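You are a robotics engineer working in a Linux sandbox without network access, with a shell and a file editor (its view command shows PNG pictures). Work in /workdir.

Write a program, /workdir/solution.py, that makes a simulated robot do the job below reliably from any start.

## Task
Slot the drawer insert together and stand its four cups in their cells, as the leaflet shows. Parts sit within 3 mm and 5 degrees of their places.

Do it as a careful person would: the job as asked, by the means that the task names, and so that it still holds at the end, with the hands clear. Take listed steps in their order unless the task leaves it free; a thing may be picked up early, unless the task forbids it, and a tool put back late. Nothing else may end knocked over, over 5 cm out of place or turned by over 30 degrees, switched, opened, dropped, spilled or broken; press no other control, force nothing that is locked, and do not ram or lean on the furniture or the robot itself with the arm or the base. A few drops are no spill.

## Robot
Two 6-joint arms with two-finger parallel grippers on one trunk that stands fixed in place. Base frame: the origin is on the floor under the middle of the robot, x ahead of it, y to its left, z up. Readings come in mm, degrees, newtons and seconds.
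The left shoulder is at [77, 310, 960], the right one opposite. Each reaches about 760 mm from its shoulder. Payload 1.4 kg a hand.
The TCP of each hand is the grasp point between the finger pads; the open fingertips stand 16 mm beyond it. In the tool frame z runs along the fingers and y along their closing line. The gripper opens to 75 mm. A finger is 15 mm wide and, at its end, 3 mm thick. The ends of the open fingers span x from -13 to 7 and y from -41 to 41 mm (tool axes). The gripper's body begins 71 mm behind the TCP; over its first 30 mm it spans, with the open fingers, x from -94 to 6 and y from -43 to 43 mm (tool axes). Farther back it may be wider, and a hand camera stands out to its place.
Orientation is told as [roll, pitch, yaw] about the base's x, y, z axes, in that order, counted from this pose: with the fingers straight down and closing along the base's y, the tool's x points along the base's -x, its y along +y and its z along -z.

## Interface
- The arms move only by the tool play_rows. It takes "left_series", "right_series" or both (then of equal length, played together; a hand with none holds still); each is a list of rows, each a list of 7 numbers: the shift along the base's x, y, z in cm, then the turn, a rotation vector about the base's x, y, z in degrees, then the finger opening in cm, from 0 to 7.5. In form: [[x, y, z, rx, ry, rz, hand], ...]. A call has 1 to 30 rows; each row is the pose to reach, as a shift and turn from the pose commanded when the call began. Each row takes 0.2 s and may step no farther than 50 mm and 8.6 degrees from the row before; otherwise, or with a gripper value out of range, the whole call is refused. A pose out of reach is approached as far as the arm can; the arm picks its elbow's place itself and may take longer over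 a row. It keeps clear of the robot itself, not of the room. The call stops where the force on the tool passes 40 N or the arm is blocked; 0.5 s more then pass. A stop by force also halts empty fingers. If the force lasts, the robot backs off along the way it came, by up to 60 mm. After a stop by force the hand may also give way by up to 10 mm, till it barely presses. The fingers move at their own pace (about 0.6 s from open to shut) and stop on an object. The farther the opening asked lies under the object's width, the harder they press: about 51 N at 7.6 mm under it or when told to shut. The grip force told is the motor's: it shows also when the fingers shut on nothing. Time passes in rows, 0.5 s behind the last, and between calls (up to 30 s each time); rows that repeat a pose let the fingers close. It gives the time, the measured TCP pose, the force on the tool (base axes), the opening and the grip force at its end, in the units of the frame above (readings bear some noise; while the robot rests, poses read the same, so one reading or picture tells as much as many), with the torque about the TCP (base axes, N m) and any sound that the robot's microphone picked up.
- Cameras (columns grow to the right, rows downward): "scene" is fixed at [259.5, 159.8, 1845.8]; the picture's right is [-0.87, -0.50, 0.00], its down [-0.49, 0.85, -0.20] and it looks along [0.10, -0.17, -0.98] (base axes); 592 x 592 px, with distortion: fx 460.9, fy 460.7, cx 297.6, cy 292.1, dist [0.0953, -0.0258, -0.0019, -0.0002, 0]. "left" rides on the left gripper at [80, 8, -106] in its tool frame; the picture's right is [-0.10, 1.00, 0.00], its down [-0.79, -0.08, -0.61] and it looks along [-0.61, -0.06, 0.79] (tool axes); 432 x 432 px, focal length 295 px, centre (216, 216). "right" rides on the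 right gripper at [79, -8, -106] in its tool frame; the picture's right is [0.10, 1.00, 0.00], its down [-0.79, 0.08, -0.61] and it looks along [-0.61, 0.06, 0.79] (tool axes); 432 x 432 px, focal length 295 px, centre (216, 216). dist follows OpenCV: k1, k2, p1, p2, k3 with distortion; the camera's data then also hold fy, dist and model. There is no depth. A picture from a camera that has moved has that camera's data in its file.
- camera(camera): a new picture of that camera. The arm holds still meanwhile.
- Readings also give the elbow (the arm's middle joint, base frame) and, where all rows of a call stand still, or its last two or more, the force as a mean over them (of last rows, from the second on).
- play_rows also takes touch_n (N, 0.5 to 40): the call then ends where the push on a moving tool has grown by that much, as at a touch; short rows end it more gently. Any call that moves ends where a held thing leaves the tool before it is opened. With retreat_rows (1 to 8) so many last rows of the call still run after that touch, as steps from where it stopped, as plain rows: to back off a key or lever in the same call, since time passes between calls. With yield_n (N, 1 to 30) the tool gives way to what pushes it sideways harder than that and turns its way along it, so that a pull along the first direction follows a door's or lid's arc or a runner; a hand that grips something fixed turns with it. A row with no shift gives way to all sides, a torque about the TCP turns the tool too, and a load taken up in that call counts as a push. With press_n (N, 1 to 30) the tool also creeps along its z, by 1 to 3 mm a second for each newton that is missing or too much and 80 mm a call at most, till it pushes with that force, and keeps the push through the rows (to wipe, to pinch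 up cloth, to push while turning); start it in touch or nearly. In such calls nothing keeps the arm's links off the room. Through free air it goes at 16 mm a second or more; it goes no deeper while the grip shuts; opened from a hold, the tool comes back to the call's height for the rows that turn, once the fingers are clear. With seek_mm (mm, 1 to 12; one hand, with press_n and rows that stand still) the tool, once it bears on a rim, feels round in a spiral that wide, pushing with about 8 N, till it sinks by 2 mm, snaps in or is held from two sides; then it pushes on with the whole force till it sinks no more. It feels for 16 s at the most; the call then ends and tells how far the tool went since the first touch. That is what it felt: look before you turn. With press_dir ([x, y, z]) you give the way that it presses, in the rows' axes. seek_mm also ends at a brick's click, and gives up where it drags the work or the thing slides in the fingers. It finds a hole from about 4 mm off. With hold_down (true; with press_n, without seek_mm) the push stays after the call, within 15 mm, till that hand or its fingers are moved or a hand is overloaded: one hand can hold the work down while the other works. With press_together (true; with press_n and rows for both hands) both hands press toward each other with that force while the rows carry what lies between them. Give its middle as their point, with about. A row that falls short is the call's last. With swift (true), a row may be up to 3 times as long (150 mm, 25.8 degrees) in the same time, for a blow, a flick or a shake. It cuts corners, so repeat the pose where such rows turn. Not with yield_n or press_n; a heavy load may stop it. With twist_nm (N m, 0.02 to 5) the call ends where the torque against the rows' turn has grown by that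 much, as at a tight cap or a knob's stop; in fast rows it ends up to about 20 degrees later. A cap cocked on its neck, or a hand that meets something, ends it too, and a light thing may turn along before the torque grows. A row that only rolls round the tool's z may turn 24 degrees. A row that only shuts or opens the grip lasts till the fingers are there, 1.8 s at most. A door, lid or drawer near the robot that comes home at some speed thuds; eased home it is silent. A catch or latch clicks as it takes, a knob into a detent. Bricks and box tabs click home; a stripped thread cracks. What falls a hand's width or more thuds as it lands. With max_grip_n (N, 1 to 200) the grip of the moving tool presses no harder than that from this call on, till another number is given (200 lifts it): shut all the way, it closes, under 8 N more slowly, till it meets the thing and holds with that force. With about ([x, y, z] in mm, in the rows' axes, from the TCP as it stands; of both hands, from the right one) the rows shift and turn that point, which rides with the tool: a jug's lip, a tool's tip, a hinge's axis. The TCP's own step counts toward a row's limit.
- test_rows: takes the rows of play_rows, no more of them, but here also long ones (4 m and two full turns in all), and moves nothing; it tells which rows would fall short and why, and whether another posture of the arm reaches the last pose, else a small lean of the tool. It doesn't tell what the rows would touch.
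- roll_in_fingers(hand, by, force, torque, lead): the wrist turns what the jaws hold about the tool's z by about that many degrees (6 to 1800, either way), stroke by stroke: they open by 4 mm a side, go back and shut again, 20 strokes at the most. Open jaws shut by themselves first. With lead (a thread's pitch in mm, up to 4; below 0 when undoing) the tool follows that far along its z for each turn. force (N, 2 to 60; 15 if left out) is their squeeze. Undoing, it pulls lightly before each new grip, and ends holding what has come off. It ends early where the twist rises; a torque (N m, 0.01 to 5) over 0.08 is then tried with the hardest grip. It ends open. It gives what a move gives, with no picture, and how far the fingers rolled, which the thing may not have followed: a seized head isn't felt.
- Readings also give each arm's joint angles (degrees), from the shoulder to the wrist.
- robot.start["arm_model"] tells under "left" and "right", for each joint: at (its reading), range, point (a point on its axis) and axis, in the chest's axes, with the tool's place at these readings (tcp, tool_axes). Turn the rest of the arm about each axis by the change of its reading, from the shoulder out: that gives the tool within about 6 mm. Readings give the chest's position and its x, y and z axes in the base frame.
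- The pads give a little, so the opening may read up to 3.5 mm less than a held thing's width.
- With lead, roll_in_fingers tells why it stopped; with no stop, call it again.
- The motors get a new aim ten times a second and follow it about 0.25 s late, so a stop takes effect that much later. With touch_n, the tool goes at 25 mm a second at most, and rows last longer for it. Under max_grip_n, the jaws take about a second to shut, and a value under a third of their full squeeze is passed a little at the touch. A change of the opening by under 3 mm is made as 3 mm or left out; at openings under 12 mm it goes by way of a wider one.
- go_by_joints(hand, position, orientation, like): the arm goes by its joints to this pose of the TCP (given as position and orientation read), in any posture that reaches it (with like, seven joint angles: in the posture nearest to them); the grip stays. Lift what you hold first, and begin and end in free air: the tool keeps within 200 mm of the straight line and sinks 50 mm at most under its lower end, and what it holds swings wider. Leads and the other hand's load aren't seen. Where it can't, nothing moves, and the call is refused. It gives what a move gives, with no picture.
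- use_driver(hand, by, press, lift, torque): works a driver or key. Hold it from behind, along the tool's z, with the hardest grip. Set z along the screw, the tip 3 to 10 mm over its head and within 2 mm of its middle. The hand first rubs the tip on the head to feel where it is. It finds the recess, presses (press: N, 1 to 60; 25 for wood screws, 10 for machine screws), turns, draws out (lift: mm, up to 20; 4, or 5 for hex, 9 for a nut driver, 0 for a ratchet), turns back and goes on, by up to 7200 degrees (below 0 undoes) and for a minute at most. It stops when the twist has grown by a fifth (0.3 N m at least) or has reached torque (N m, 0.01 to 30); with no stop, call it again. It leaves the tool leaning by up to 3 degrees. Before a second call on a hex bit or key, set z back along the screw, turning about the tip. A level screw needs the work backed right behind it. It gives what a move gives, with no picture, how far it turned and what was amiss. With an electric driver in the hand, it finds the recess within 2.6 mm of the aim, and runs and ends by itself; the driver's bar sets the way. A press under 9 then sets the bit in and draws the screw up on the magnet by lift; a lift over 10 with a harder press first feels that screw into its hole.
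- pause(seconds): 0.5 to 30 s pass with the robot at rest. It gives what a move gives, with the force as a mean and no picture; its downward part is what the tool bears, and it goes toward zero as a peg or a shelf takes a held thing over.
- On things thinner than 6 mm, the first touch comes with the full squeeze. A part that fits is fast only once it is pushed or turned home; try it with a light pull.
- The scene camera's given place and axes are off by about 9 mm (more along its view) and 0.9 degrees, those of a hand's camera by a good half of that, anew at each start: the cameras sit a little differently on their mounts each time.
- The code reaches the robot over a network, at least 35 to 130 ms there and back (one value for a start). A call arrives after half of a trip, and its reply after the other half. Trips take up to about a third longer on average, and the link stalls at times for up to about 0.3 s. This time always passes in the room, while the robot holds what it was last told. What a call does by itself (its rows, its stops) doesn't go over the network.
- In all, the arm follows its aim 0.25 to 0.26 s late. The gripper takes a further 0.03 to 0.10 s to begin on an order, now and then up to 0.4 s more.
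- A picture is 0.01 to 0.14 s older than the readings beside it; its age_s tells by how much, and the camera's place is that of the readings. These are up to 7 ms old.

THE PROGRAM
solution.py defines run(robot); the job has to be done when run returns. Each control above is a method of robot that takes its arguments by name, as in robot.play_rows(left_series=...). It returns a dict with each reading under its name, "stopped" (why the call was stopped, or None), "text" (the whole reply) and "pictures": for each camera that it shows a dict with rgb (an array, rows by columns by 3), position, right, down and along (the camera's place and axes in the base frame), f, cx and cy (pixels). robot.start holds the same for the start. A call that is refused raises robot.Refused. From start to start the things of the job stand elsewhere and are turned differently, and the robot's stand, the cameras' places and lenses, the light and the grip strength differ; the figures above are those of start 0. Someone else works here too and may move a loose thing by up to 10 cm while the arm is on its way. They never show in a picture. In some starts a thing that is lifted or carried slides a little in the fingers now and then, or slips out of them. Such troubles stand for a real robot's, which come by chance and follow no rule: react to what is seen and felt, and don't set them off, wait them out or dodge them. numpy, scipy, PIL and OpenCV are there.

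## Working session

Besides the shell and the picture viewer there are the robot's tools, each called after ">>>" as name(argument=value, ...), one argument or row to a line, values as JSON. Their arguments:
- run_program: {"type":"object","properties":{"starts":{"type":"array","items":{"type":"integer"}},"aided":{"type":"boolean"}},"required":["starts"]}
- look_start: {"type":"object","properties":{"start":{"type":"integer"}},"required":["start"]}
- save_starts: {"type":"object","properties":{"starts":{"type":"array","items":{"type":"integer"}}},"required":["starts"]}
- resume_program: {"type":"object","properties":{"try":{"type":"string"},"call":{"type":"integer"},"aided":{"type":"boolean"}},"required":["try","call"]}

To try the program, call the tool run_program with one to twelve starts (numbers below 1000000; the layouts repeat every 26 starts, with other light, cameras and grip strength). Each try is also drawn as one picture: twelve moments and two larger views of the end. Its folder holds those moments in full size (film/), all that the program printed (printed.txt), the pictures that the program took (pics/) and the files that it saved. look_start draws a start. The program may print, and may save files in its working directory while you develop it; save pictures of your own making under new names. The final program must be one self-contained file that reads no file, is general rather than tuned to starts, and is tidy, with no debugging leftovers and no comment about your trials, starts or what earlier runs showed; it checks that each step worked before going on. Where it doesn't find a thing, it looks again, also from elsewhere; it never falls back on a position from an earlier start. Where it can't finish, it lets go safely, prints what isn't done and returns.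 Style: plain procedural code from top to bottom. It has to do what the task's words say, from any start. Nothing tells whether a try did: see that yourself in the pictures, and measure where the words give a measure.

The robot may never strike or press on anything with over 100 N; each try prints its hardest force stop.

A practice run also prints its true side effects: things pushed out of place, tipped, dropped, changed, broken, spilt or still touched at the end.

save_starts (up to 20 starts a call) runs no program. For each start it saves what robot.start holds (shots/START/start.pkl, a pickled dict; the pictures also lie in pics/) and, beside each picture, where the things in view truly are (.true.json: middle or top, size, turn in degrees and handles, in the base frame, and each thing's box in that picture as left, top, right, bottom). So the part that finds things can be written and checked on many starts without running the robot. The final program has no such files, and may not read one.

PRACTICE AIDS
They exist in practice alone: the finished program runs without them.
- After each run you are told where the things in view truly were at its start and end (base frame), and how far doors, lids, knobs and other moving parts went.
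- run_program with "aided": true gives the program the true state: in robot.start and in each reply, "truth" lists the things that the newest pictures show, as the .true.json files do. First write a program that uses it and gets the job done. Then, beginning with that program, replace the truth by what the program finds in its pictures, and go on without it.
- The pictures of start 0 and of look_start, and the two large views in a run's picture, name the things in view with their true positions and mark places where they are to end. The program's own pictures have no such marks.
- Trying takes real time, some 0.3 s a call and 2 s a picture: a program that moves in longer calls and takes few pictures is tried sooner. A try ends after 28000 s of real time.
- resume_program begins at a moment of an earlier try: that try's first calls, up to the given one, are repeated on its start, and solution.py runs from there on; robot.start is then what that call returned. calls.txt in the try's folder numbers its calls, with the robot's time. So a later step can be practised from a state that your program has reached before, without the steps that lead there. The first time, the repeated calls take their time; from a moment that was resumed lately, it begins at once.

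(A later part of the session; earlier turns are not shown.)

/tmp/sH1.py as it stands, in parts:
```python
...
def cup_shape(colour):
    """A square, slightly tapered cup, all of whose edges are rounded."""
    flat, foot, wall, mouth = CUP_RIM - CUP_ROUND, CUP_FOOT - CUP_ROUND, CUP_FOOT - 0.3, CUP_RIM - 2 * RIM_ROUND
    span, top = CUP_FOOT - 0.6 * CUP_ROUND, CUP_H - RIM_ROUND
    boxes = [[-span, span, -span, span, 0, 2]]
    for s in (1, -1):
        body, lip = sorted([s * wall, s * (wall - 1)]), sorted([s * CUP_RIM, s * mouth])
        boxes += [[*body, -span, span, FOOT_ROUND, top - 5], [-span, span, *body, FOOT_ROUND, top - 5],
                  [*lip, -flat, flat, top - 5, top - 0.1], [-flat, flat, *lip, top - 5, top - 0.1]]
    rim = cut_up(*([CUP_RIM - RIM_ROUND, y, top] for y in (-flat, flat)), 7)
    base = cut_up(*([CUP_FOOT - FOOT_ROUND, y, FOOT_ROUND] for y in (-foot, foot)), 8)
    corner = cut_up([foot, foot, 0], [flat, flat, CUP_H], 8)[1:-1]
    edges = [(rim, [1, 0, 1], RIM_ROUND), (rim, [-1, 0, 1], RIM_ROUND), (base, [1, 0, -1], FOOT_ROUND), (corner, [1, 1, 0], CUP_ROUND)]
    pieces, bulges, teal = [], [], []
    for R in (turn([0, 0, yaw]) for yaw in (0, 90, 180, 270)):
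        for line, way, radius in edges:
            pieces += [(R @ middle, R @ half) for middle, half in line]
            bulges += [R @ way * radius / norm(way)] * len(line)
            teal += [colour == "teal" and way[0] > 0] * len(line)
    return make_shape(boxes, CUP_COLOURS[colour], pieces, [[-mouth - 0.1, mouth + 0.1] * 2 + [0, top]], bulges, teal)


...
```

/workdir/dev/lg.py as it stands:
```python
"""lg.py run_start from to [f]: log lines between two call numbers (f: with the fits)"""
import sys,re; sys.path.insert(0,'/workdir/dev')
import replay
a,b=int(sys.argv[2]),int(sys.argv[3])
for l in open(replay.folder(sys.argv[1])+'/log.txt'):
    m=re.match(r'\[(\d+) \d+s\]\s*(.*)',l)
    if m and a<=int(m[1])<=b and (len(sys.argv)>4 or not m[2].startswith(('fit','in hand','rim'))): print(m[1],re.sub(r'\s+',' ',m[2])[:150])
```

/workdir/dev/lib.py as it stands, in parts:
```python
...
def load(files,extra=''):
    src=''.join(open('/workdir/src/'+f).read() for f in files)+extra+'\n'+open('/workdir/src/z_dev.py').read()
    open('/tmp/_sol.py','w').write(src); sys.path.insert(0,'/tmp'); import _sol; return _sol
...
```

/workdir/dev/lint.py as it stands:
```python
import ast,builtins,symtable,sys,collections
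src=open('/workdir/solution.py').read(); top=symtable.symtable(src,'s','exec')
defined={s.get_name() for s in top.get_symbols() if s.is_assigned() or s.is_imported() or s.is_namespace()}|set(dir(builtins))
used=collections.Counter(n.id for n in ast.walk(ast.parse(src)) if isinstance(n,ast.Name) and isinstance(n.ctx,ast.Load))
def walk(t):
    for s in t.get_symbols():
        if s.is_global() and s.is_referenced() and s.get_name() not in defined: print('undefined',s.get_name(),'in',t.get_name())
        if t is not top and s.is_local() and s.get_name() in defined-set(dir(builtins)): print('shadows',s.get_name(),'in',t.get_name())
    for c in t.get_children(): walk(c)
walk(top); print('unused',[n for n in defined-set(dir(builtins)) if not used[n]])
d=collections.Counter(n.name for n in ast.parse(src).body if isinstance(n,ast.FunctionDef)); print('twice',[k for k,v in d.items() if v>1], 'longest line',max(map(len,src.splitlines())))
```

```bash
cd /workdir; python3 - <<'E'
import pickle,numpy as np
np.set_printoptions(precision=1,suppress=True)
res=pickle.load(open('/tmp/evp.pkl','rb'))
for r in sorted(res,key=lambda r:-np.linalg.norm(r['err']))[:14]: print(r['run'],r['i'],r['hand'],r['cell'],'err',r['err'],'true',r['true'],'d %.0f slant %.0f'%(r['dist'],r['slant']),r['way'],'%.0f/%d'%r['got'],r['end'])
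E
sed 's/span, top = CUP_FOOT - 0.6 \* CUP_ROUND, CUP_H - RIM_ROUND/span, top = CUP_FOOT - 0.6 * CUP_ROUND, CUP_H - RIM_ROUND + 0.7/' /tmp/sH1.py > /tmp/sH2.py; python3 dev/evp.py /tmp/sH2.py teal; python3 dev/evp.py /tmp/sH2.py white
```

```text
16_147 1170 right 0 err [2.7 1. ] true [-0.5  0.2  0.   0. ] d 361 slant 57 [-0.7 -0.8] 24/27 True
17_176 595 right 0 err [2.7 0.7] true [-0.3  0.6  0.   0. ] d 371 slant 64 [-0.6 -0.8] 21/26 True
16_141 489 left 3 err [-2.6  0.6] true [ 0.6 -1.5  0.   0. ] d 335 slant 70 [-0.9  0.3] 20/26 False
16_141 654 right 3 err [-2.  -1.2] true [ 0.6 -1.5  0.   0. ] d 349 slant 48 [-0.6 -0.8] 24/28 True
17_168 681 left 3 err [ 2.1 -0.8] true [0.5 0.2 0.  0. ] d 327 slant 62 [-0.6  0.8] 20/23 True
17_174 558 left 3 err [ 2.1 -0.7] true [ 1.3 -0.3  0.   0. ] d 409 slant 51 [-0.6  0.8] 21/24 True
16_155 485 left 3 err [-1.9  0.8] true [-0.1 -2.   0.   0. ] d 329 slant 69 [-0.9  0.3] 20/26 False
17_170 770 right 0 err [1.9 0.7] true [ 0.7 -0.4  0.   0. ] d 407 slant 55 [-0.7 -0.8] 25/27 True
17_177 544 left 3 err [ 1.4 -1.3] true [0.6 0.3 0.  0. ] d 338 slant 61 [-0.5  0.8] 20/23 True
16_137 354 right 0 err [0.8 1.8] true [ 1.1 -1.3  0.   0. ] d 373 slant 68 [-0.3 -1. ] 25/27 False
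16_137 557 right 0 err [1.4 1.2] true [ 1.1 -1.5  0.   0. ] d 367 slant 63 [-0.7 -0.7] 24/26 True
16_147 567 left 0 err [ 1.5 -1.1] true [-0.5  0.2  0.   0. ] d 383 slant 61 [-0.2  1. ] 26/30 False
17_176 362 right 0 err [1.5 1.1] true [-0.3  0.8  0.   0. ] d 375 slant 59 [-0.3 -1. ] 24/28 False
17_178 356 left 0 err [ 0.7 -1.7] true [0.5 0.6 0.  0. ] d 333 slant 68 [-0.  1.] 24/26 False
watch  n 52 seen 52 share [0.72 0.77 0.87 0.93] mean [0.   0.22] sd [0.59 0.41] max [1.81 1.54] toward cam 0.23
again  n 24 seen 24 share [0.74 0.83 0.87 0.92] mean [0.25 0.14] sd [0.47 0.46] max [1.16 1.27] toward cam -0.33
end    n 84 seen 84 share [0.65 0.75 0.86 0.92] mean [0.3  0.08] sd [0.72 0.44] max [2.23 0.97] toward cam -0.22
watch  n 42 seen 42 share [0.76 0.82 0.89 0.93] mean [0.21 0.12] sd [0.48 0.46] max [1.33 0.97] toward cam 0.11
again  n 1 seen 1 share [0.92 0.92 0.92 0.92] mean [ 0.49 -0.22] sd [0. 0.] max [0.49 0.22] toward cam -0.25
end    n 84 seen 84 share [0.83 0.91 0.94 0.98] mean [0.32 0.07] sd [0.57 0.51] max [1.59 1.33] toward cam -0.24
```

```bash
cd /workdir; for s in /tmp/s017.py /tmp/sH2.py; do echo $s; timeout 280 python3 dev/ev.py $s; done
```

```text
/tmp/s017.py
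/tmp/sH2.py
teal held 20 mean [-0.19  0.05 -0.16  1.39  1.6 ] sd [0.51 0.39 0.46] max [1.36 0.79]
teal risen 20 mean [-0.26  0.2  -0.08  0.07  0.  ] sd [0.59 0.47 0.08] max [1.15 0.95]
white held 20 mean [ 0.04 -0.17 -0.17  0.2   0.15] sd [0.43 0.36 0.35] max [0.9  0.72]
white risen 20 mean [ 0.19  0.05 -0.    0.06  0.  ] sd [0.42 0.59 0.05] max [1.01 1.35]
```

```bash
cd /workdir; sed -i 's/CUP_FOOT - 0.6 \* CUP_ROUND, CUP_H - RIM_ROUND$/CUP_FOOT - 0.6 * CUP_ROUND, CUP_H - 0.65/' src/b_shapes.py; grep -n "CUP_H - 0.65" src/b_shapes.py; python3 dev/build.py; python3 dev/lint.py; python3 dev/lg.py 17_167 190 225 | cut -c1-170;  python3 dev/lg.py 17_174 450 470 | cut -c1-250
```

```text
100:    span, top = CUP_FOOT - 0.6 * CUP_ROUND, CUP_H - 0.65
1793 lines
shadows centre in true_tool
unused ['os']
twice ['run'] longest line 200
191 grip long 2 [-0.17 -0.58 -0.41 0.17 0.06 0.08] gap 5.50 52.40
193 view right 25 55 300
199 MISSED ['long 2'] -> []
199 MISHAP the long 2 has moved
199 ===== fit_board long 2
200 view right 25 55 340
202 MISSED ['long 2'] -> []
214 grip long 2 [ 0.69 -0.62 -0.27 0. 0.08 0.09] gap 5.30 52.50
218 STOPPED None ['right hand out of reach, approached as far as the arm can: row 19 (row 19: the arm would meet the other arm; short by 4.0 mm and 5.0 de
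219 parks left -31.22
221 view left -75 60 391.00
450 MISSED ['teal cup 1'] -> ['teal cup 1']
451 step [ 0.5 0.1 -0.42 0.02 0.08 0.16] high -0.4 F [0.6 0.5 1.9]
456 centre [-2.77 -1.34 1.75]
459 centre [-0.45 0.88 3.4 ]
459 tilt [-0.18 0.08 0.22] tool [-0.01 1. ]
460 TRUTH held teal cup 1
461 STOPPED None ["right hand out of reach, approached as far as the arm can: row 1 (row 1: the arm can't take that pose from this posture; short by 0.0 m
462 TRUTH open teal cup 1
465 TRUTH risen teal cup 1
466 SEAT teal cup 1 [ 0.05 0.73 -0.06] [ 0. -0. -0.13] True
466 ===== stand_cup 4
466 ===== teal cup 2 [ 715.99 -228.47] [ 46.5 -90.75]
466 view right 6.22 55 290
468 plan 1 5.0 5.0 right 3 0 50 None
```

>>> run_program(
  starts=[184,185,186,187,188,189,190,191,193,194,199,204],
  aided=true,
)

```text
start 184: the program ran to its end; ended at 827 s after 568 calls; force stops 0; side effects: none; picture: runs/018_start184/film.png
truly, at the start (base frame, mm): insert frame middle [504.0, -95.0, 768.0], turned -84.0 degrees; short divider middle [525.0, 179.0, 765.0], turned 0.0 degrees; short divider middle [525.0, 111.0, 765.0], turned 0.0 degrees; long divider middle [525.0, 213.0, 765.0], turned 0.0 degrees; long divider middle [525.0, 145.0, 765.0], turned 0.0 degrees; long divider middle [525.0, 77.0, 765.0], turned 0.0 degrees; walnut rest bar middle [525.0, -260.0, 757.0], turned 0.0 degrees; teal insert cup middle [439.0, -406.0, 773.0], turned -86.0 degrees; white insert cup middle [571.0, -322.0, 773.0], turned -95.0 degrees; white insert cup middle [659.0, -335.0, 773.0], turned -55.0 degrees; teal insert cup middle [672.0, -419.0, 773.0], turned 165.0 degrees; brown mailer left inner wall middle [490.0, -498.0, 741.0], turned to 0.0 degrees (shut 90.0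, open 0.0); brown mailer left wall top middle [490.0, -533.0, 741.0], turned to 0.0 degrees (shut 90.0, open 0.0); brown mailer left front ear middle [397.0, -578.0, 741.0], turned to -0.0 degrees (shut 90.0, open 0.0); brown mailer left outer wall middle [490.0, -569.0, 741.0], turned to 0.0 degrees (shut 90.0, open 0.0)
truly, at the end (base frame, mm): insert frame middle [479.0, -95.0, 768.0], turned -91.0 degrees; short divider middle [494.0, -95.0, 771.0], turned -91.0 degrees; short divider middle [557.0, -96.0, 771.0], turned -91.0 degrees; long divider middle [480.0, -34.0, 771.0], turned -1.0 degrees; long divider middle [479.0, -95.0, 771.0], turned -1.0 degrees; long divider middle [478.0, -155.0, 771.0], turned -1.0 degrees; walnut rest bar middle [409.0, -93.0, 789.0], turned 89.0 degrees; teal insert cup middle [589.0, -7.0, 779.0], turned -91.0 degrees; white insert cup middle [588.0, -126.0, 779.0], turned -91.0 degrees; white insert cup middle [526.0, -65.0, 779.0], turned -91.0 degrees; teal insert cup middle [525.0, -186.0, 779.0], turned 179.0 degrees; brown mailer left front ear middle [397.0, -578.0, 741.0], turned to -0.0 degrees (shut 90.0, open 0.0); brown mailer left inner wall middle [490.0, -498.0, 741.0], turned to 0.0 degrees (shut 90.0, open 0.0); brown mailer left wall top middle [490.0, -533.0, 741.0], turned to 0.0 degrees (shut 90.0, open 0.0); brown mailer left outer wall middle [490.0, -569.0, 741.0], turned to 0.0 degrees (shut 90.0, open 0.0); brown mailer front wall middle [396.0, -700.0, 741.0], turned to 0.0 degrees (shut 90.0, open 0.0)
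truly, parts that move: brown mailer left inner wall turns from 90 (shut) to 0 (open) degrees: 0 at the start, 0 to 0 on the way, 0 at the end; brown mailer left wall top turns from 90 (shut) to 0 (open) degrees: 0 at the start, 0 to 0 on the way, 0 at the end; brown mailer left front ear turns from 90 (shut) to 0 (open) degrees: -0 at the start, -0 to -0 on the way, -0 at the end; brown mailer left outer wall turns from 90 (shut) to 0 (open) degrees: 0 at the start, 0 to 0 on the way, 0 at the end; brown mailer left back ear turns from 90 (shut) to 0 (open) degrees: 0 at the start, 0 to 0 on the way, 0 at the end; brown mailer front wall turns from 90 (shut) to 0 (open) degrees: 0 at the start, 0 to 0 on the way, 0 at the end; brown mailer left lid wing turns from 90 (shut) to 0 (open) degrees: 0 at the start, 0 to 0 on the way, 0 at the end
All dividers, the bar and the cups are in their places.

start 185: the program ran to its end; ended at 816 s after 546 calls; force stops 0; side effects: none; picture: runs/018_start185/film.png
truly, at the start (base frame, mm): insert frame middle [499.0, -97.0, 768.0], turned -93.0 degrees; short divider middle [525.0, 179.0, 765.0], turned 0.0 degrees; short divider middle [525.0, 111.0, 765.0], turned 0.0 degrees; long divider middle [525.0, 213.0, 765.0], turned 0.0 degrees; long divider middle [525.0, 145.0, 765.0], turned 0.0 degrees; long divider middle [525.0, 77.0, 765.0], turned 0.0 degrees; walnut rest bar middle [525.0, -260.0, 757.0], turned 0.0 degrees; teal insert cup middle [689.0, -347.0, 773.0], turned 77.0 degrees; white insert cup middle [354.0, -297.0, 773.0], turned -14.0 degrees; white insert cup middle [517.0, -360.0, 773.0], turned -175.0 degrees; teal insert cup middle [410.0, -392.0, 773.0], turned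 84.0 degrees; brown mailer left front ear middle [397.0, -578.0, 741.0], turned to -0.0 degrees (shut 90.0, open 0.0); brown mailer front wall middle [396.0, -700.0, 741.0], turned to 0.0 degrees (shut 90.0, open 0.0); brown mailer left wall top middle [490.0, -533.0, 741.0], turned to 0.0 degrees (shut 90.0, open 0.0); brown mailer left inner wall middle [490.0, -498.0, 741.0], turned to 0.0 degrees (shut 90.0, open 0.0); brown mailer left outer wall middle [490.0, -569.0, 741.0], turned to 0.0 degrees (shut 90.0, open 0.0)
truly, at the end (base frame, mm): insert frame middle [475.0, -95.0, 768.0], turned -92.0 degrees; short divider middle [489.0, -95.0, 771.0], turned -92.0 degrees; short divider middle [552.0, -97.0, 771.0], turned -92.0 degrees; long divider middle [476.0, -34.0, 771.0], turned -2.0 degrees; long divider middle [474.0, -95.0, 771.0], turned -2.0 degrees; long divider middle [473.0, -155.0, 771.0], turned -2.0 degrees; walnut rest bar middle [405.0, -93.0, 789.0], turned 88.0 degrees; teal insert cup middle [518.0, -188.0, 779.0], turned 88.0 degrees; white insert cup middle [583.0, -128.0, 779.0], turned -2.0 degrees; white insert cup middle [521.0, -67.0, 779.0], turned 178.0 degrees; teal insert cup middle [586.0, -8.0, 779.0], turned 89.0 degrees; brown mailer left front ear middle [397.0, -578.0, 741.0], turned to -0.0 degrees (shut 90.0, open 0.0); brown mailer left inner wall middle [490.0, -498.0, 741.0], turned to 0.0 degrees (shut 90.0, open 0.0); brown mailer left wall top middle [490.0, -533.0, 741.0], turned to 0.0 degrees (shut 90.0, open 0.0); brown mailer left outer wall middle [490.0, -569.0, 741.0], turned to 0.0 degrees (shut 90.0, open 0.0); brown mailer front wall middle [396.0, -700.0, 741.0], turned to 0.0 degrees (shut 90.0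, open 0.0)
truly, parts that move: brown mailer left front ear turns from 90 (shut) to 0 (open) degrees: -0 at the start, -0 to -0 on the way, -0 at the end; brown mailer front wall turns from 90 (shut) to 0 (open) degrees: 0 at the start, 0 to 0 on the way, 0 at the end; brown mailer left wall top turns from 90 (shut) to 0 (open) degrees: 0 at the start, 0 to 0 on the way, 0 at the end; brown mailer left inner wall turns from 90 (shut) to 0 (open) degrees: 0 at the start, 0 to 0 on the way, 0 at the end; brown mailer left outer wall turns from 90 (shut) to 0 (open) degrees: 0 at the start, 0 to 0 on the way, 0 at the end; brown mailer left back ear turns from 90 (shut) to 0 (open) degrees: 0 at the start, 0 to 0 on the way, 0 at the end; brown mailer left lid wing turns from 90 (shut) to 0 (open) degrees: 0 at the start, 0 to 0 on the way, 0 at the end
All dividers, the bar and the cups are in their places.

start 186: the program ran to its end; ended at 856 s after 580 calls; force stops 0; side effects: none; picture: runs/018_start186/film.png
truly, at the start (base frame, mm): insert frame middle [495.0, -7.0, 768.0], turned -91.0 degrees; short divider middle [525.0, 279.0, 765.0], turned 0.0 degrees; short divider middle [525.0, 211.0, 765.0], turned 0.0 degrees; long divider middle [525.0, 313.0, 765.0], turned 0.0 degrees; long divider middle [525.0, 245.0, 765.0], turned 0.0 degrees; long divider middle [525.0, 177.0, 765.0], turned 0.0 degrees; walnut rest bar middle [525.0, -160.0, 757.0], turned 0.0 degrees; teal insert cup middle [592.0, -213.0, 773.0], turned -4.0 degrees; white insert cup middle [416.0, -228.0, 773.0], turned -72.0 degrees; white insert cup middle [388.0, -334.0, 773.0], turned -162.0 degrees; teal insert cup middle [644.0, -296.0, 773.0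], turned 139.0 degrees; brown mailer left inner wall middle [490.0, -398.0, 741.0], turned to 0.0 degrees (shut 90.0, open 0.0); brown mailer left wall top middle [490.0, -433.0, 741.0], turned to 0.0 degrees (shut 90.0, open 0.0); brown mailer left outer wall middle [490.0, -469.0, 741.0], turned to 0.0 degrees (shut 90.0, open 0.0); brown mailer left back ear middle [583.0, -478.0, 741.0], turned to 0.0 degrees (shut 90.0, open 0.0)
truly, at the end (base frame, mm): insert frame middle [472.0, 6.0, 768.0], turned -90.0 degrees; short divider middle [487.0, 6.0, 771.0], turned -90.0 degrees; short divider middle [550.0, 5.0, 771.0], turned -90.0 degrees; long divider middle [472.0, 67.0, 771.0], turned 0.0 degrees; long divider middle [472.0, 6.0, 771.0], turned 0.0 degrees; long divider middle [471.0, -55.0, 771.0], turned 0.0 degrees; walnut rest bar middle [402.0, 7.0, 789.0], turned 89.0 degrees; teal insert cup middle [581.0, 96.0, 779.0], turned 89.0 degrees; white insert cup middle [519.0, 36.0, 779.0], turned -90.0 degrees; white insert cup middle [581.0, -25.0, 779.0], turned -180.0 degrees; teal insert cup middle [517.0, -86.0, 779.0], turned 180.0 degrees; brown mailer left front ear middle [397.0, -478.0, 741.0], turned to -0.0 degrees (shut 90.0, open 0.0); brown mailer front wall middle [396.0, -600.0, 741.0], turned to 0.0 degrees (shut 90.0, open 0.0); brown mailer left wall top middle [490.0, -433.0, 741.0], turned to 0.0 degrees (shut 90.0, open 0.0); brown mailer left outer wall middle [490.0, -469.0, 741.0], turned to 0.0 degrees (shut 90.0, open 0.0); brown mailer left inner wall middle [490.0, -398.0, 741.0], turned to 0.0 degrees (shut 90.0, open 0.0)
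truly, parts that move: brown mailer left inner wall turns from 90 (shut) to 0 (open) degrees: 0 at the start, 0 to 0 on the way, 0 at the end; brown mailer left wall top turns from 90 (shut) to 0 (open) degrees: 0 at the start, 0 to 0 on the way, 0 at the end; brown mailer left outer wall turns from 90 (shut) to 0 (open) degrees: 0 at the start, 0 to 0 on the way, 0 at the end; brown mailer left back ear turns from 90 (shut) to 0 (open) degrees: 0 at the start, 0 to 0 on the way, 0 at the end; brown mailer left front ear turns from 90 (shut) to 0 (open) degrees: -0 at the start, -0 to -0 on the way, -0 at the end; brown mailer front wall turns from 90 (shut) to 0 (open) degrees: 0 at the start, 0 to 0 on the way, 0 at the end; brown mailer right front ear turns from 90 (shut) to 0 (open) degrees: -0 at the start, -0 to -0 on the way, -0 at the end; brown mailer back wall turns from 90 (shut) to 0 (open) degrees: -0 at the start, -0 to -0 on the way, -0 at the end
All dividers, the bar and the cups are in their places.

start 187: the program ran to its end; ended at 910 s after 582 calls; force stops 0; side effects: none; picture: runs/018_start187/film.png
truly, at the start (base frame, mm): insert frame middle [508.0, 65.0, 768.0], turned -87.0 degrees; short divider middle [525.0, 329.0, 765.0], turned 0.0 degrees; short divider middle [525.0, 261.0, 765.0], turned 0.0 degrees; long divider middle [525.0, 363.0, 765.0], turned 0.0 degrees; long divider middle [525.0, 295.0, 765.0], turned 0.0 degrees; long divider middle [525.0, 227.0, 765.0], turned 0.0 degrees; walnut rest bar middle [525.0, -110.0, 757.0], turned 0.0 degrees; teal insert cup middle [588.0, -196.0, 773.0], turned 20.0 degrees; white insert cup middle [504.0, -230.0, 773.0], turned 84.0 degrees;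 white insert cup middle [703.0, -178.0, 773.0], turned 2.0 degrees; teal insert cup middle [383.0, -212.0, 773.0], turned 145.0 degrees; brown mailer left front ear middle [397.0, -428.0, 741.0], turned to -0.0 degrees (shut 90.0, open 0.0); brown mailer front wall middle [396.0, -550.0, 741.0], turned to 0.0 degrees (shut 90.0, open 0.0); brown mailer left outer wall middle [490.0, -419.0, 741.0], turned to 0.0 degrees (shut 90.0, open 0.0); brown mailer left wall top middle [490.0, -383.0, 741.0], turned to 0.0 degrees (shut 90.0, open 0.0); brown mailer middle [490.0, -550.0, 741.0], turned -90.0 degrees
truly, at the end (base frame, mm): insert frame middle [488.0, 58.0, 768.0], turned -90.0 degrees; short divider middle [503.0, 58.0, 771.0], turned -90.0 degrees; short divider middle [566.0, 58.0, 771.0], turned -90.0 degrees; long divider middle [488.0, 118.0, 771.0], turned 0.0 degrees; long divider middle [488.0, 57.0, 771.0], turned 0.0 degrees; long divider middle [488.0, -3.0, 771.0], turned 0.0 degrees; walnut rest bar middle [418.0, 57.0, 789.0], turned 90.0 degrees; teal insert cup middle [533.0, -33.0, 779.0], turned 0.0 degrees; white insert cup middle [597.0, 27.0, 779.0], turned 90.0 degrees; white insert cup middle [535.0, 88.0, 779.0], turned 0.0 degrees; teal insert cup middle [596.0, 148.0, 779.0], turned -91.0 degrees; brown mailer left front ear middle [397.0, -428.0, 741.0], turned to -0.0 degrees (shut 90.0, open 0.0); brown mailer front wall middle [396.0, -550.0, 741.0], turned to 0.0 degrees (shut 90.0, open 0.0); brown mailer left outer wall middle [490.0, -419.0, 741.0], turned to 0.0 degrees (shut 90.0, open 0.0); brown mailer left wall top middle [490.0, -383.0, 741.0], turned to 0.0 degrees (shut 90.0, open 0.0); brown mailer left inner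 wall middle [490.0, -348.0, 741.0], turned to 0.0 degrees (shut 90.0, open 0.0)
truly, parts that move: brown mailer left front ear turns from 90 (shut) to 0 (open) degrees: -0 at the start, -0 to -0 on the way, -0 at the end; brown mailer front wall turns from 90 (shut) to 0 (open) degrees: 0 at the start, 0 to 0 on the way, 0 at the end; brown mailer left outer wall turns from 90 (shut) to 0 (open) degrees: 0 at the start, 0 to 0 on the way, 0 at the end; brown mailer left wall top turns from 90 (shut) to 0 (open) degrees: 0 at the start, 0 to 0 on the way, 0 at the end; brown mailer left inner wall turns from 90 (shut) to 0 (open) degrees: 0 at the start, 0 to 0 on the way, 0 at the end; brown mailer left back ear turns from 90 (shut) to 0 (open) degrees: 0 at the start, 0 to 0 on the way, 0 at the end; brown mailer left lid wing turns from 90 (shut) to 0 (open) degrees: 0 at the start, 0 to 0 on the way, 0 at the end
All dividers, the bar and the cups are in their places.

start 188: the program ran to its end; ended at 898 s after 589 calls; force stops 0; side effects: none; picture: runs/018_start188/film.png
truly, at the start (base frame, mm): insert frame middle [487.0, 22.0, 768.0], turned -91.0 degrees; short divider middle [525.0, 279.0, 765.0], turned 0.0 degrees; short divider middle [525.0, 211.0, 765.0], turned 0.0 degrees; long divider middle [525.0, 313.0, 765.0], turned 0.0 degrees; long divider middle [525.0, 245.0, 765.0], turned 0.0 degrees; long divider middle [525.0, 177.0, 765.0], turned 0.0 degrees; walnut rest bar middle [525.0, -160.0, 757.0], turned 0.0 degrees; teal insert cup middle [618.0, -288.0, 773.0], turned -14.0 degrees; white insert cup middle [385.0, -282.0, 773.0], turned 46.0 degrees; white insert cup middle [725.0, -274.0, 773.0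], turned 121.0 degrees; teal insert cup middle [491.0, -262.0, 773.0], turned -96.0 degrees; brown mailer left front ear middle [397.0, -478.0, 741.0], turned to -0.0 degrees (shut 90.0, open 0.0); brown mailer front wall middle [396.0, -600.0, 741.0], turned to 0.0 degrees (shut 90.0, open 0.0); brown mailer left outer wall middle [490.0, -469.0, 741.0], turned to 0.0 degrees (shut 90.0, open 0.0); brown mailer left wall top middle [490.0, -433.0, 741.0], turned to 0.0 degrees (shut 90.0, open 0.0); brown mailer left inner wall middle [490.0, -398.0, 741.0], turned to 0.0 degrees (shut 90.0, open 0.0)
truly, at the end (base frame, mm): insert frame middle [464.0, 8.0, 768.0], turned -90.0 degrees; short divider middle [478.0, 8.0, 771.0], turned -90.0 degrees; short divider middle [541.0, 8.0, 771.0], turned -90.0 degrees; long divider middle [463.0, 68.0, 771.0], turned 0.0 degrees; long divider middle [463.0, 8.0, 771.0], turned 0.0 degrees; long divider middle [462.0, -53.0, 771.0], turned 0.0 degrees; walnut rest bar middle [393.0, 8.0, 789.0], turned 90.0 degrees; teal insert cup middle [509.0, -82.0, 779.0], turned 0.0 degrees; white insert cup middle [572.0, -22.0, 779.0], turned 0.0 degrees; white insert cup middle [510.0, 37.0, 779.0], turned 90.0 degrees; teal insert cup middle [574.0, 98.0, 779.0], turned 0.0 degrees; brown mailer left front ear middle [397.0, -478.0, 741.0], turned to -0.0 degrees (shut 90.0, open 0.0); brown mailer front wall middle [396.0, -600.0, 741.0], turned to 0.0 degrees (shut 90.0, open 0.0); brown mailer left wall top middle [490.0, -433.0, 741.0], turned to 0.0 degrees (shut 90.0, open 0.0); brown mailer left outer wall middle [490.0, -469.0, 741.0], turned to 0.0 degrees (shut 90.0, open 0.0); brown mailer left inner wall middle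 [490.0, -398.0, 741.0], turned to 0.0 degrees (shut 90.0, open 0.0)
truly, parts that move: brown mailer left front ear turns from 90 (shut) to 0 (open) degrees: -0 at the start, -0 to -0 on the way, -0 at the end; brown mailer front wall turns from 90 (shut) to 0 (open) degrees: 0 at the start, 0 to 0 on the way, 0 at the end; brown mailer left outer wall turns from 90 (shut) to 0 (open) degrees: 0 at the start, 0 to 0 on the way, 0 at the end; brown mailer left wall top turns from 90 (shut) to 0 (open) degrees: 0 at the start, 0 to 0 on the way, 0 at the end; brown mailer left inner wall turns from 90 (shut) to 0 (open) degrees: 0 at the start, 0 to 0 on the way, 0 at the end; brown mailer left back ear turns from 90 (shut) to 0 (open) degrees: 0 at the start, 0 to 0 on the way, 0 at the end; brown mailer left lid wing turns from 90 (shut) to 0 (open) degrees: 0 at the start, 0 to 0 on the way, 0 at the end
All dividers, the bar and the cups are in their places.

start 189: the program ran to its end; ended at 936 s after 592 calls; force stops 0; side effects: none; picture: runs/018_start189/film.png
truly, at the start (base frame, mm): insert frame middle [537.0, 116.0, 768.0], turned -87.0 degrees; short divider middle [525.0, 379.0, 765.0], turned 0.0 degrees; short divider middle [525.0, 311.0, 765.0], turned 0.0 degrees; long divider middle [525.0, 413.0, 765.0], turned 0.0 degrees; long divider middle [525.0, 345.0, 765.0], turned 0.0 degrees; long divider middle [525.0, 277.0, 765.0], turned 0.0 degrees; walnut rest bar middle [525.0, -60.0, 757.0], turned 0.0 degrees; teal insert cup middle [607.0, -146.0, 773.0], turned 89.0 degrees; white insert cup middle [436.0, -113.0, 773.0], turned -169.0 degrees; white insert cup middle [774.0, -145.0, 773.0], turned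 -102.0 degrees; teal insert cup middle [370.0, -259.0, 773.0], turned 176.0 degrees; brown mailer left front ear middle [397.0, -378.0, 741.0], turned to -0.0 degrees (shut 90.0, open 0.0); brown mailer front wall middle [396.0, -500.0, 741.0], turned to 0.0 degrees (shut 90.0, open 0.0); brown mailer left outer wall middle [490.0, -369.0, 741.0], turned to 0.0 degrees (shut 90.0, open 0.0); brown mailer middle [490.0, -500.0, 741.0], turned -90.0 degrees; brown mailer right front ear middle [397.0, -623.0, 741.0], turned to -0.0 degrees (shut 90.0, open 0.0)
truly, at the end (base frame, mm): insert frame middle [513.0, 108.0, 768.0], turned -91.0 degrees; short divider middle [528.0, 107.0, 771.0], turned -91.0 degrees; short divider middle [591.0, 107.0, 771.0], turned -91.0 degrees; long divider middle [513.0, 168.0, 771.0], turned -1.0 degrees; long divider middle [513.0, 107.0, 771.0], turned -1.0 degrees; long divider middle [512.0, 47.0, 771.0], turned -1.0 degrees; walnut rest bar middle [443.0, 109.0, 789.0], turned 89.0 degrees; teal insert cup middle [558.0, 16.0, 779.0], turned 90.0 degrees; white insert cup middle [622.0, 76.0, 779.0], turned -90.0 degrees; white insert cup middle [560.0, 137.0, 779.0], turned -90.0 degrees; teal insert cup middle [624.0, 197.0, 779.0], turned -90.0 degrees; brown mailer front wall middle [396.0, -500.0, 741.0], turned to 0.0 degrees (shut 90.0, open 0.0); brown mailer left front ear middle [397.0, -378.0, 741.0], turned to -0.0 degrees (shut 90.0, open 0.0); brown mailer right front ear middle [397.0, -623.0, 741.0], turned to -0.0 degrees (shut 90.0, open 0.0); brown mailer middle [490.0, -500.0, 741.0], turned -90.0 degrees; brown mailer left outer wall middle [490.0, -369.0, 741.0], turned to 0.0 degrees (shut 90.0, open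 0.0)
truly, parts that move: brown mailer left front ear turns from 90 (shut) to 0 (open) degrees: -0 at the start, -0 to -0 on the way, -0 at the end; brown mailer front wall turns from 90 (shut) to 0 (open) degrees: 0 at the start, 0 to 0 on the way, 0 at the end; brown mailer left outer wall turns from 90 (shut) to 0 (open) degrees: 0 at the start, 0 to 0 on the way, 0 at the end; brown mailer right front ear turns from 90 (shut) to 0 (open) degrees: -0 at the start, -0 to -0 on the way, -0 at the end; brown mailer left inner wall turns from 90 (shut) to 0 (open) degrees: 0 at the start, 0 to 0 on the way, 0 at the end; brown mailer left wall top turns from 90 (shut) to 0 (open) degrees: 0 at the start, 0 to 0 on the way, 0 at the end; brown mailer left back ear turns from 90 (shut) to 0 (open) degrees: 0 at the start, 0 to 0 on the way, 0 at the end; brown mailer left lid wing turns from 90 (shut) to 0 (open) degrees: 0 at the start, 0 to 0 on the way, 0 at the end
All dividers, the bar and the cups are in their places.

start 190: the program ran to its end; ended at 817 s after 552 calls; force stops 0; side effects: none; picture: runs/018_start190/film.png
truly, at the start (base frame, mm): insert frame middle [510.0, 4.0, 768.0], turned -89.0 degrees; short divider middle [525.0, 279.0, 765.0], turned 0.0 degrees; short divider middle [525.0, 211.0, 765.0], turned 0.0 degrees; long divider middle [525.0, 313.0, 765.0], turned 0.0 degrees; long divider middle [525.0, 245.0, 765.0], turned 0.0 degrees; long divider middle [525.0, 177.0, 765.0], turned 0.0 degrees; walnut rest bar middle [525.0, -160.0, 757.0], turned 0.0 degrees; teal insert cup middle [782.0, -263.0, 773.0], turned 73.0 degrees; white insert cup middle [388.0, -226.0, 773.0], turned 58.0 degrees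; white insert cup middle [614.0, -325.0, 773.0], turned 93.0 degrees; teal insert cup middle [507.0, -224.0, 773.0], turned -108.0 degrees; brown mailer left front ear middle [397.0, -478.0, 741.0], turned to -0.0 degrees (shut 90.0, open 0.0); brown mailer front wall middle [396.0, -600.0, 741.0], turned to 0.0 degrees (shut 90.0, open 0.0); brown mailer left outer wall middle [490.0, -469.0, 741.0], turned to 0.0 degrees (shut 90.0, open 0.0); brown mailer left wall top middle [490.0, -433.0, 741.0], turned to 0.0 degrees (shut 90.0, open 0.0); brown mailer left inner wall middle [490.0, -398.0, 741.0], turned to 0.0 degrees (shut 90.0, open 0.0)
truly, at the end (base frame, mm): insert frame middle [485.0, 6.0, 768.0], turned -90.0 degrees; short divider middle [500.0, 6.0, 771.0], turned -90.0 degrees; short divider middle [563.0, 5.0, 771.0], turned -90.0 degrees; long divider middle [485.0, 66.0, 771.0], turned 0.0 degrees; long divider middle [485.0, 5.0, 771.0], turned 0.0 degrees; long divider middle [484.0, -55.0, 771.0], turned 0.0 degrees; walnut rest bar middle [415.0, 6.0, 789.0], turned 90.0 degrees; teal insert cup middle [532.0, -85.0, 779.0], turned 90.0 degrees; white insert cup middle [594.0, -25.0, 779.0], turned 90.0 degrees; white insert cup middle [532.0, 36.0, 779.0], turned 90.0 degrees; teal insert cup middle [594.0, 95.0, 779.0], turned -90.0 degrees; brown mailer left front ear middle [397.0, -478.0, 741.0], turned to -0.0 degrees (shut 90.0, open 0.0); brown mailer front wall middle [396.0, -600.0, 741.0], turned to 0.0 degrees (shut 90.0, open 0.0); brown mailer left wall top middle [490.0, -433.0, 741.0], turned to 0.0 degrees (shut 90.0, open 0.0); brown mailer left outer wall middle [490.0, -469.0, 741.0], turned to 0.0 degrees (shut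 90.0, open 0.0); brown mailer left inner wall middle [490.0, -398.0, 741.0], turned to 0.0 degrees (shut 90.0, open 0.0)
truly, parts that move: brown mailer left front ear turns from 90 (shut) to 0 (open) degrees: -0 at the start, -0 to -0 on the way, -0 at the end; brown mailer front wall turns from 90 (shut) to 0 (open) degrees: 0 at the start, 0 to 0 on the way, 0 at the end; brown mailer left outer wall turns from 90 (shut) to 0 (open) degrees: 0 at the start, 0 to 0 on the way, 0 at the end; brown mailer left wall top turns from 90 (shut) to 0 (open) degrees: 0 at the start, 0 to 0 on the way, 0 at the end; brown mailer left inner wall turns from 90 (shut) to 0 (open) degrees: 0 at the start, 0 to 0 on the way, 0 at the end; brown mailer left back ear turns from 90 (shut) to 0 (open) degrees: 0 at the start, 0 to 0 on the way, 0 at the end; brown mailer left lid wing turns from 90 (shut) to 0 (open) degrees: 0 at the start, 0 to 0 on the way, 0 at the end; brown mailer tuck flap turns from 90 (shut) to 0 (open) degrees: -0 at the start, -0 to -0 on the way, -0 at the end
All dividers, the bar and the cups are in their places.

start 191: the program ran to its end; ended at 858 s after 584 calls; force stops 0; side effects: none; picture: runs/018_start191/film.png
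truly, at the start (base frame, mm): insert frame middle [496.0, -30.0, 768.0], turned -90.0 degrees; short divider middle [525.0, 229.0, 765.0], turned 0.0 degrees; short divider middle [525.0, 161.0, 765.0], turned 0.0 degrees; long divider middle [525.0, 263.0, 765.0], turned 0.0 degrees; long divider middle [525.0, 195.0, 765.0], turned 0.0 degrees; long divider middle [525.0, 127.0, 765.0], turned 0.0 degrees; walnut rest bar middle [525.0, -210.0, 757.0], turned 0.0 degrees; teal insert cup middle [602.0, -332.0, 773.0], turned -158.0 degrees; white insert cup middle [486.0, -362.0, 773.0], turned -164.0 degrees; white insert cup middle [377.0, -403.0, 773.0], turned 124.0 degrees; teal insert cup middle [471.0, -266.0, 773.0], turned -49.0 degrees; brown mailer left front ear middle [397.0, -528.0, 741.0], turned to -0.0 degrees (shut 90.0, open 0.0); brown mailer front wall middle [396.0, -650.0, 741.0], turned to 0.0 degrees (shut 90.0, open 0.0); brown mailer left wall top middle [490.0, -483.0, 741.0], turned to 0.0 degrees (shut 90.0, open 0.0); brown mailer left outer wall middle [490.0, -519.0, 741.0], turned to 0.0 degrees (shut 90.0, open 0.0); brown mailer left inner wall middle [490.0, -448.0, 741.0], turned to 0.0 degrees (shut 90.0, open 0.0)
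truly, at the end (base frame, mm): insert frame middle [475.0, -43.0, 768.0], turned -90.0 degrees; short divider middle [490.0, -43.0, 771.0], turned -89.0 degrees; short divider middle [553.0, -42.0, 771.0], turned -90.0 degrees; long divider middle [475.0, 18.0, 771.0], turned 0.0 degrees; long divider middle [475.0, -43.0, 771.0], turned 0.0 degrees; long divider middle [475.0, -103.0, 771.0], turned 0.0 degrees; walnut rest bar middle [405.0, -43.0, 789.0], turned 90.0 degrees; teal insert cup middle [522.0, -134.0, 779.0], turned 180.0 degrees; white insert cup middle [521.0, -13.0, 779.0], turned -179.0 degrees; white insert cup middle [582.0, -73.0, 779.0], turned -180.0 degrees; teal insert cup middle [584.0, 50.0, 779.0], turned -90.0 degrees; brown mailer left front ear middle [397.0, -528.0, 741.0], turned to -0.0 degrees (shut 90.0, open 0.0); brown mailer left inner wall middle [490.0, -448.0, 741.0], turned to 0.0 degrees (shut 90.0, open 0.0); brown mailer left wall top middle [490.0, -483.0, 741.0], turned to 0.0 degrees (shut 90.0, open 0.0); brown mailer left outer wall middle [490.0, -519.0, 741.0], turned to 0.0 degrees (shut 90.0, open 0.0); brown mailer front wall middle [396.0, -650.0, 741.0], turned to 0.0 degrees (shut 90.0, open 0.0)
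truly, parts that move: brown mailer left front ear turns from 90 (shut) to 0 (open) degrees: -0 at the start, -0 to -0 on the way, -0 at the end; brown mailer front wall turns from 90 (shut) to 0 (open) degrees: 0 at the start, 0 to 0 on the way, 0 at the end; brown mailer left wall top turns from 90 (shut) to 0 (open) degrees: 0 at the start, 0 to 0 on the way, 0 at the end; brown mailer left outer wall turns from 90 (shut) to 0 (open) degrees: 0 at the start, 0 to 0 on the way, 0 at the end; brown mailer left inner wall turns from 90 (shut) to 0 (open) degrees: 0 at the start, 0 to 0 on the way, 0 at the end; brown mailer left back ear turns from 90 (shut) to 0 (open) degrees: 0 at the start, 0 to 0 on the way, 0 at the end; brown mailer left lid wing turns from 90 (shut) to 0 (open) degrees: 0 at the start, 0 to 0 on the way, 0 at the end
All dividers, the bar and the cups are in their places.

start 193: the program ran to its end; ended at 1026 s after 642 calls; force stops 0; side effects: none; picture: runs/018_start193/film.png
truly, at the start (base frame, mm): insert frame middle [539.0, -50.0, 768.0], turned 87.0 degrees; short divider middle [525.0, 229.0, 765.0], turned 0.0 degrees; short divider middle [525.0, 161.0, 765.0], turned 0.0 degrees; long divider middle [525.0, 263.0, 765.0], turned 0.0 degrees; long divider middle [525.0, 195.0, 765.0], turned 0.0 degrees; long divider middle [525.0, 127.0, 765.0], turned 0.0 degrees; walnut rest bar middle [525.0, -210.0, 757.0], turned 0.0 degrees; teal insert cup middle [385.0, -343.0, 773.0], turned -105.0 degrees; white insert cup middle [362.0, -242.0, 773.0], turned -4.0 degrees; white insert cup middle [766.0, -288.0, 773.0], turned 163.0 degrees; teal insert cup middle [582.0, -298.0, 773.0], turned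 -94.0 degrees; brown mailer left inner wall middle [490.0, -448.0, 741.0], turned to 0.0 degrees (shut 90.0, open 0.0); brown mailer left wall top middle [490.0, -483.0, 741.0], turned to 0.0 degrees (shut 90.0, open 0.0); brown mailer left front ear middle [397.0, -528.0, 741.0], turned to -0.0 degrees (shut 90.0, open 0.0); brown mailer left outer wall middle [490.0, -519.0, 741.0], turned to 0.0 degrees (shut 90.0, open 0.0); brown mailer left back ear middle [582.0, -528.0, 741.0], turned to 0.0 degrees (shut 90.0, open 0.0)
truly, at the end (base frame, mm): insert frame middle [515.0, -41.0, 768.0], turned 89.0 degrees; short divider middle [500.0, -41.0, 771.0], turned -91.0 degrees; short divider middle [437.0, -40.0, 771.0], turned -91.0 degrees; long divider middle [514.0, -102.0, 771.0], turned 179.0 degrees; long divider middle [515.0, -41.0, 771.0], turned 179.0 degrees; long divider middle [517.0, 19.0, 771.0], turned 179.0 degrees; walnut rest bar middle [585.0, -42.0, 789.0], turned 89.0 degrees; teal insert cup middle [471.0, 49.0, 779.0], turned -1.0 degrees; white insert cup middle [469.0, -70.0, 779.0], turned -1.0 degrees; white insert cup middle [406.0, -9.0, 779.0], turned -91.0 degrees; teal insert cup middle [404.0, -130.0, 779.0], turned -91.0 degrees; brown mailer left front ear middle [397.0, -528.0, 741.0], turned to -0.0 degrees (shut 90.0, open 0.0); brown mailer left inner wall middle [490.0, -448.0, 741.0], turned to 0.0 degrees (shut 90.0, open 0.0); brown mailer left wall top middle [490.0, -483.0, 741.0], turned to 0.0 degrees (shut 90.0, open 0.0); brown mailer left outer wall middle [490.0, -519.0, 741.0], turned to 0.0 degrees (shut 90.0, open 0.0); brown mailer front wall middle [396.0, -650.0, 741.0], turned to 0.0 degrees (shut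 90.0, open 0.0)
truly, parts that move: brown mailer left inner wall turns from 90 (shut) to 0 (open) degrees: 0 at the start, 0 to 0 on the way, 0 at the end; brown mailer left wall top turns from 90 (shut) to 0 (open) degrees: 0 at the start, 0 to 0 on the way, 0 at the end; brown mailer left front ear turns from 90 (shut) to 0 (open) degrees: -0 at the start, -0 to -0 on the way, -0 at the end; brown mailer left outer wall turns from 90 (shut) to 0 (open) degrees: 0 at the start, 0 to 0 on the way, 0 at the end; brown mailer left back ear turns from 90 (shut) to 0 (open) degrees: 0 at the start, 0 to 0 on the way, 0 at the end; brown mailer front wall turns from 90 (shut) to 0 (open) degrees: 0 at the start, 0 to 0 on the way, 0 at the end; brown mailer left lid wing turns from 90 (shut) to 0 (open) degrees: 0 at the start, 0 to 0 on the way, 0 at the end
All dividers, the bar and the cups are in their places.

start 194: the program ran to its end; ended at 837 s after 578 calls; force stops 0; side effects: none; picture: runs/018_start194/film.png
truly, at the start (base frame, mm): insert frame middle [508.0, -91.0, 768.0], turned -93.0 degrees; short divider middle [525.0, 179.0, 765.0], turned 0.0 degrees; short divider middle [525.0, 111.0, 765.0], turned 0.0 degrees; long divider middle [525.0, 213.0, 765.0], turned 0.0 degrees; long divider middle [525.0, 145.0, 765.0], turned 0.0 degrees; long divider middle [525.0, 77.0, 765.0], turned 0.0 degrees; walnut rest bar middle [525.0, -260.0, 757.0], turned 0.0 degrees; teal insert cup middle [425.0, -346.0, 773.0], turned 177.0 degrees; white insert cup middle [527.0, -321.0, 773.0], turned 119.0 degrees; white insert cup middle [709.0, -418.0, 773.0], turned 53.0 degrees; teal insert cup middle [695.0, -304.0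, 773.0], turned 42.0 degrees; brown mailer left inner wall middle [490.0, -498.0, 741.0], turned to 0.0 degrees (shut 90.0, open 0.0); brown mailer left wall top middle [490.0, -533.0, 741.0], turned to 0.0 degrees (shut 90.0, open 0.0)
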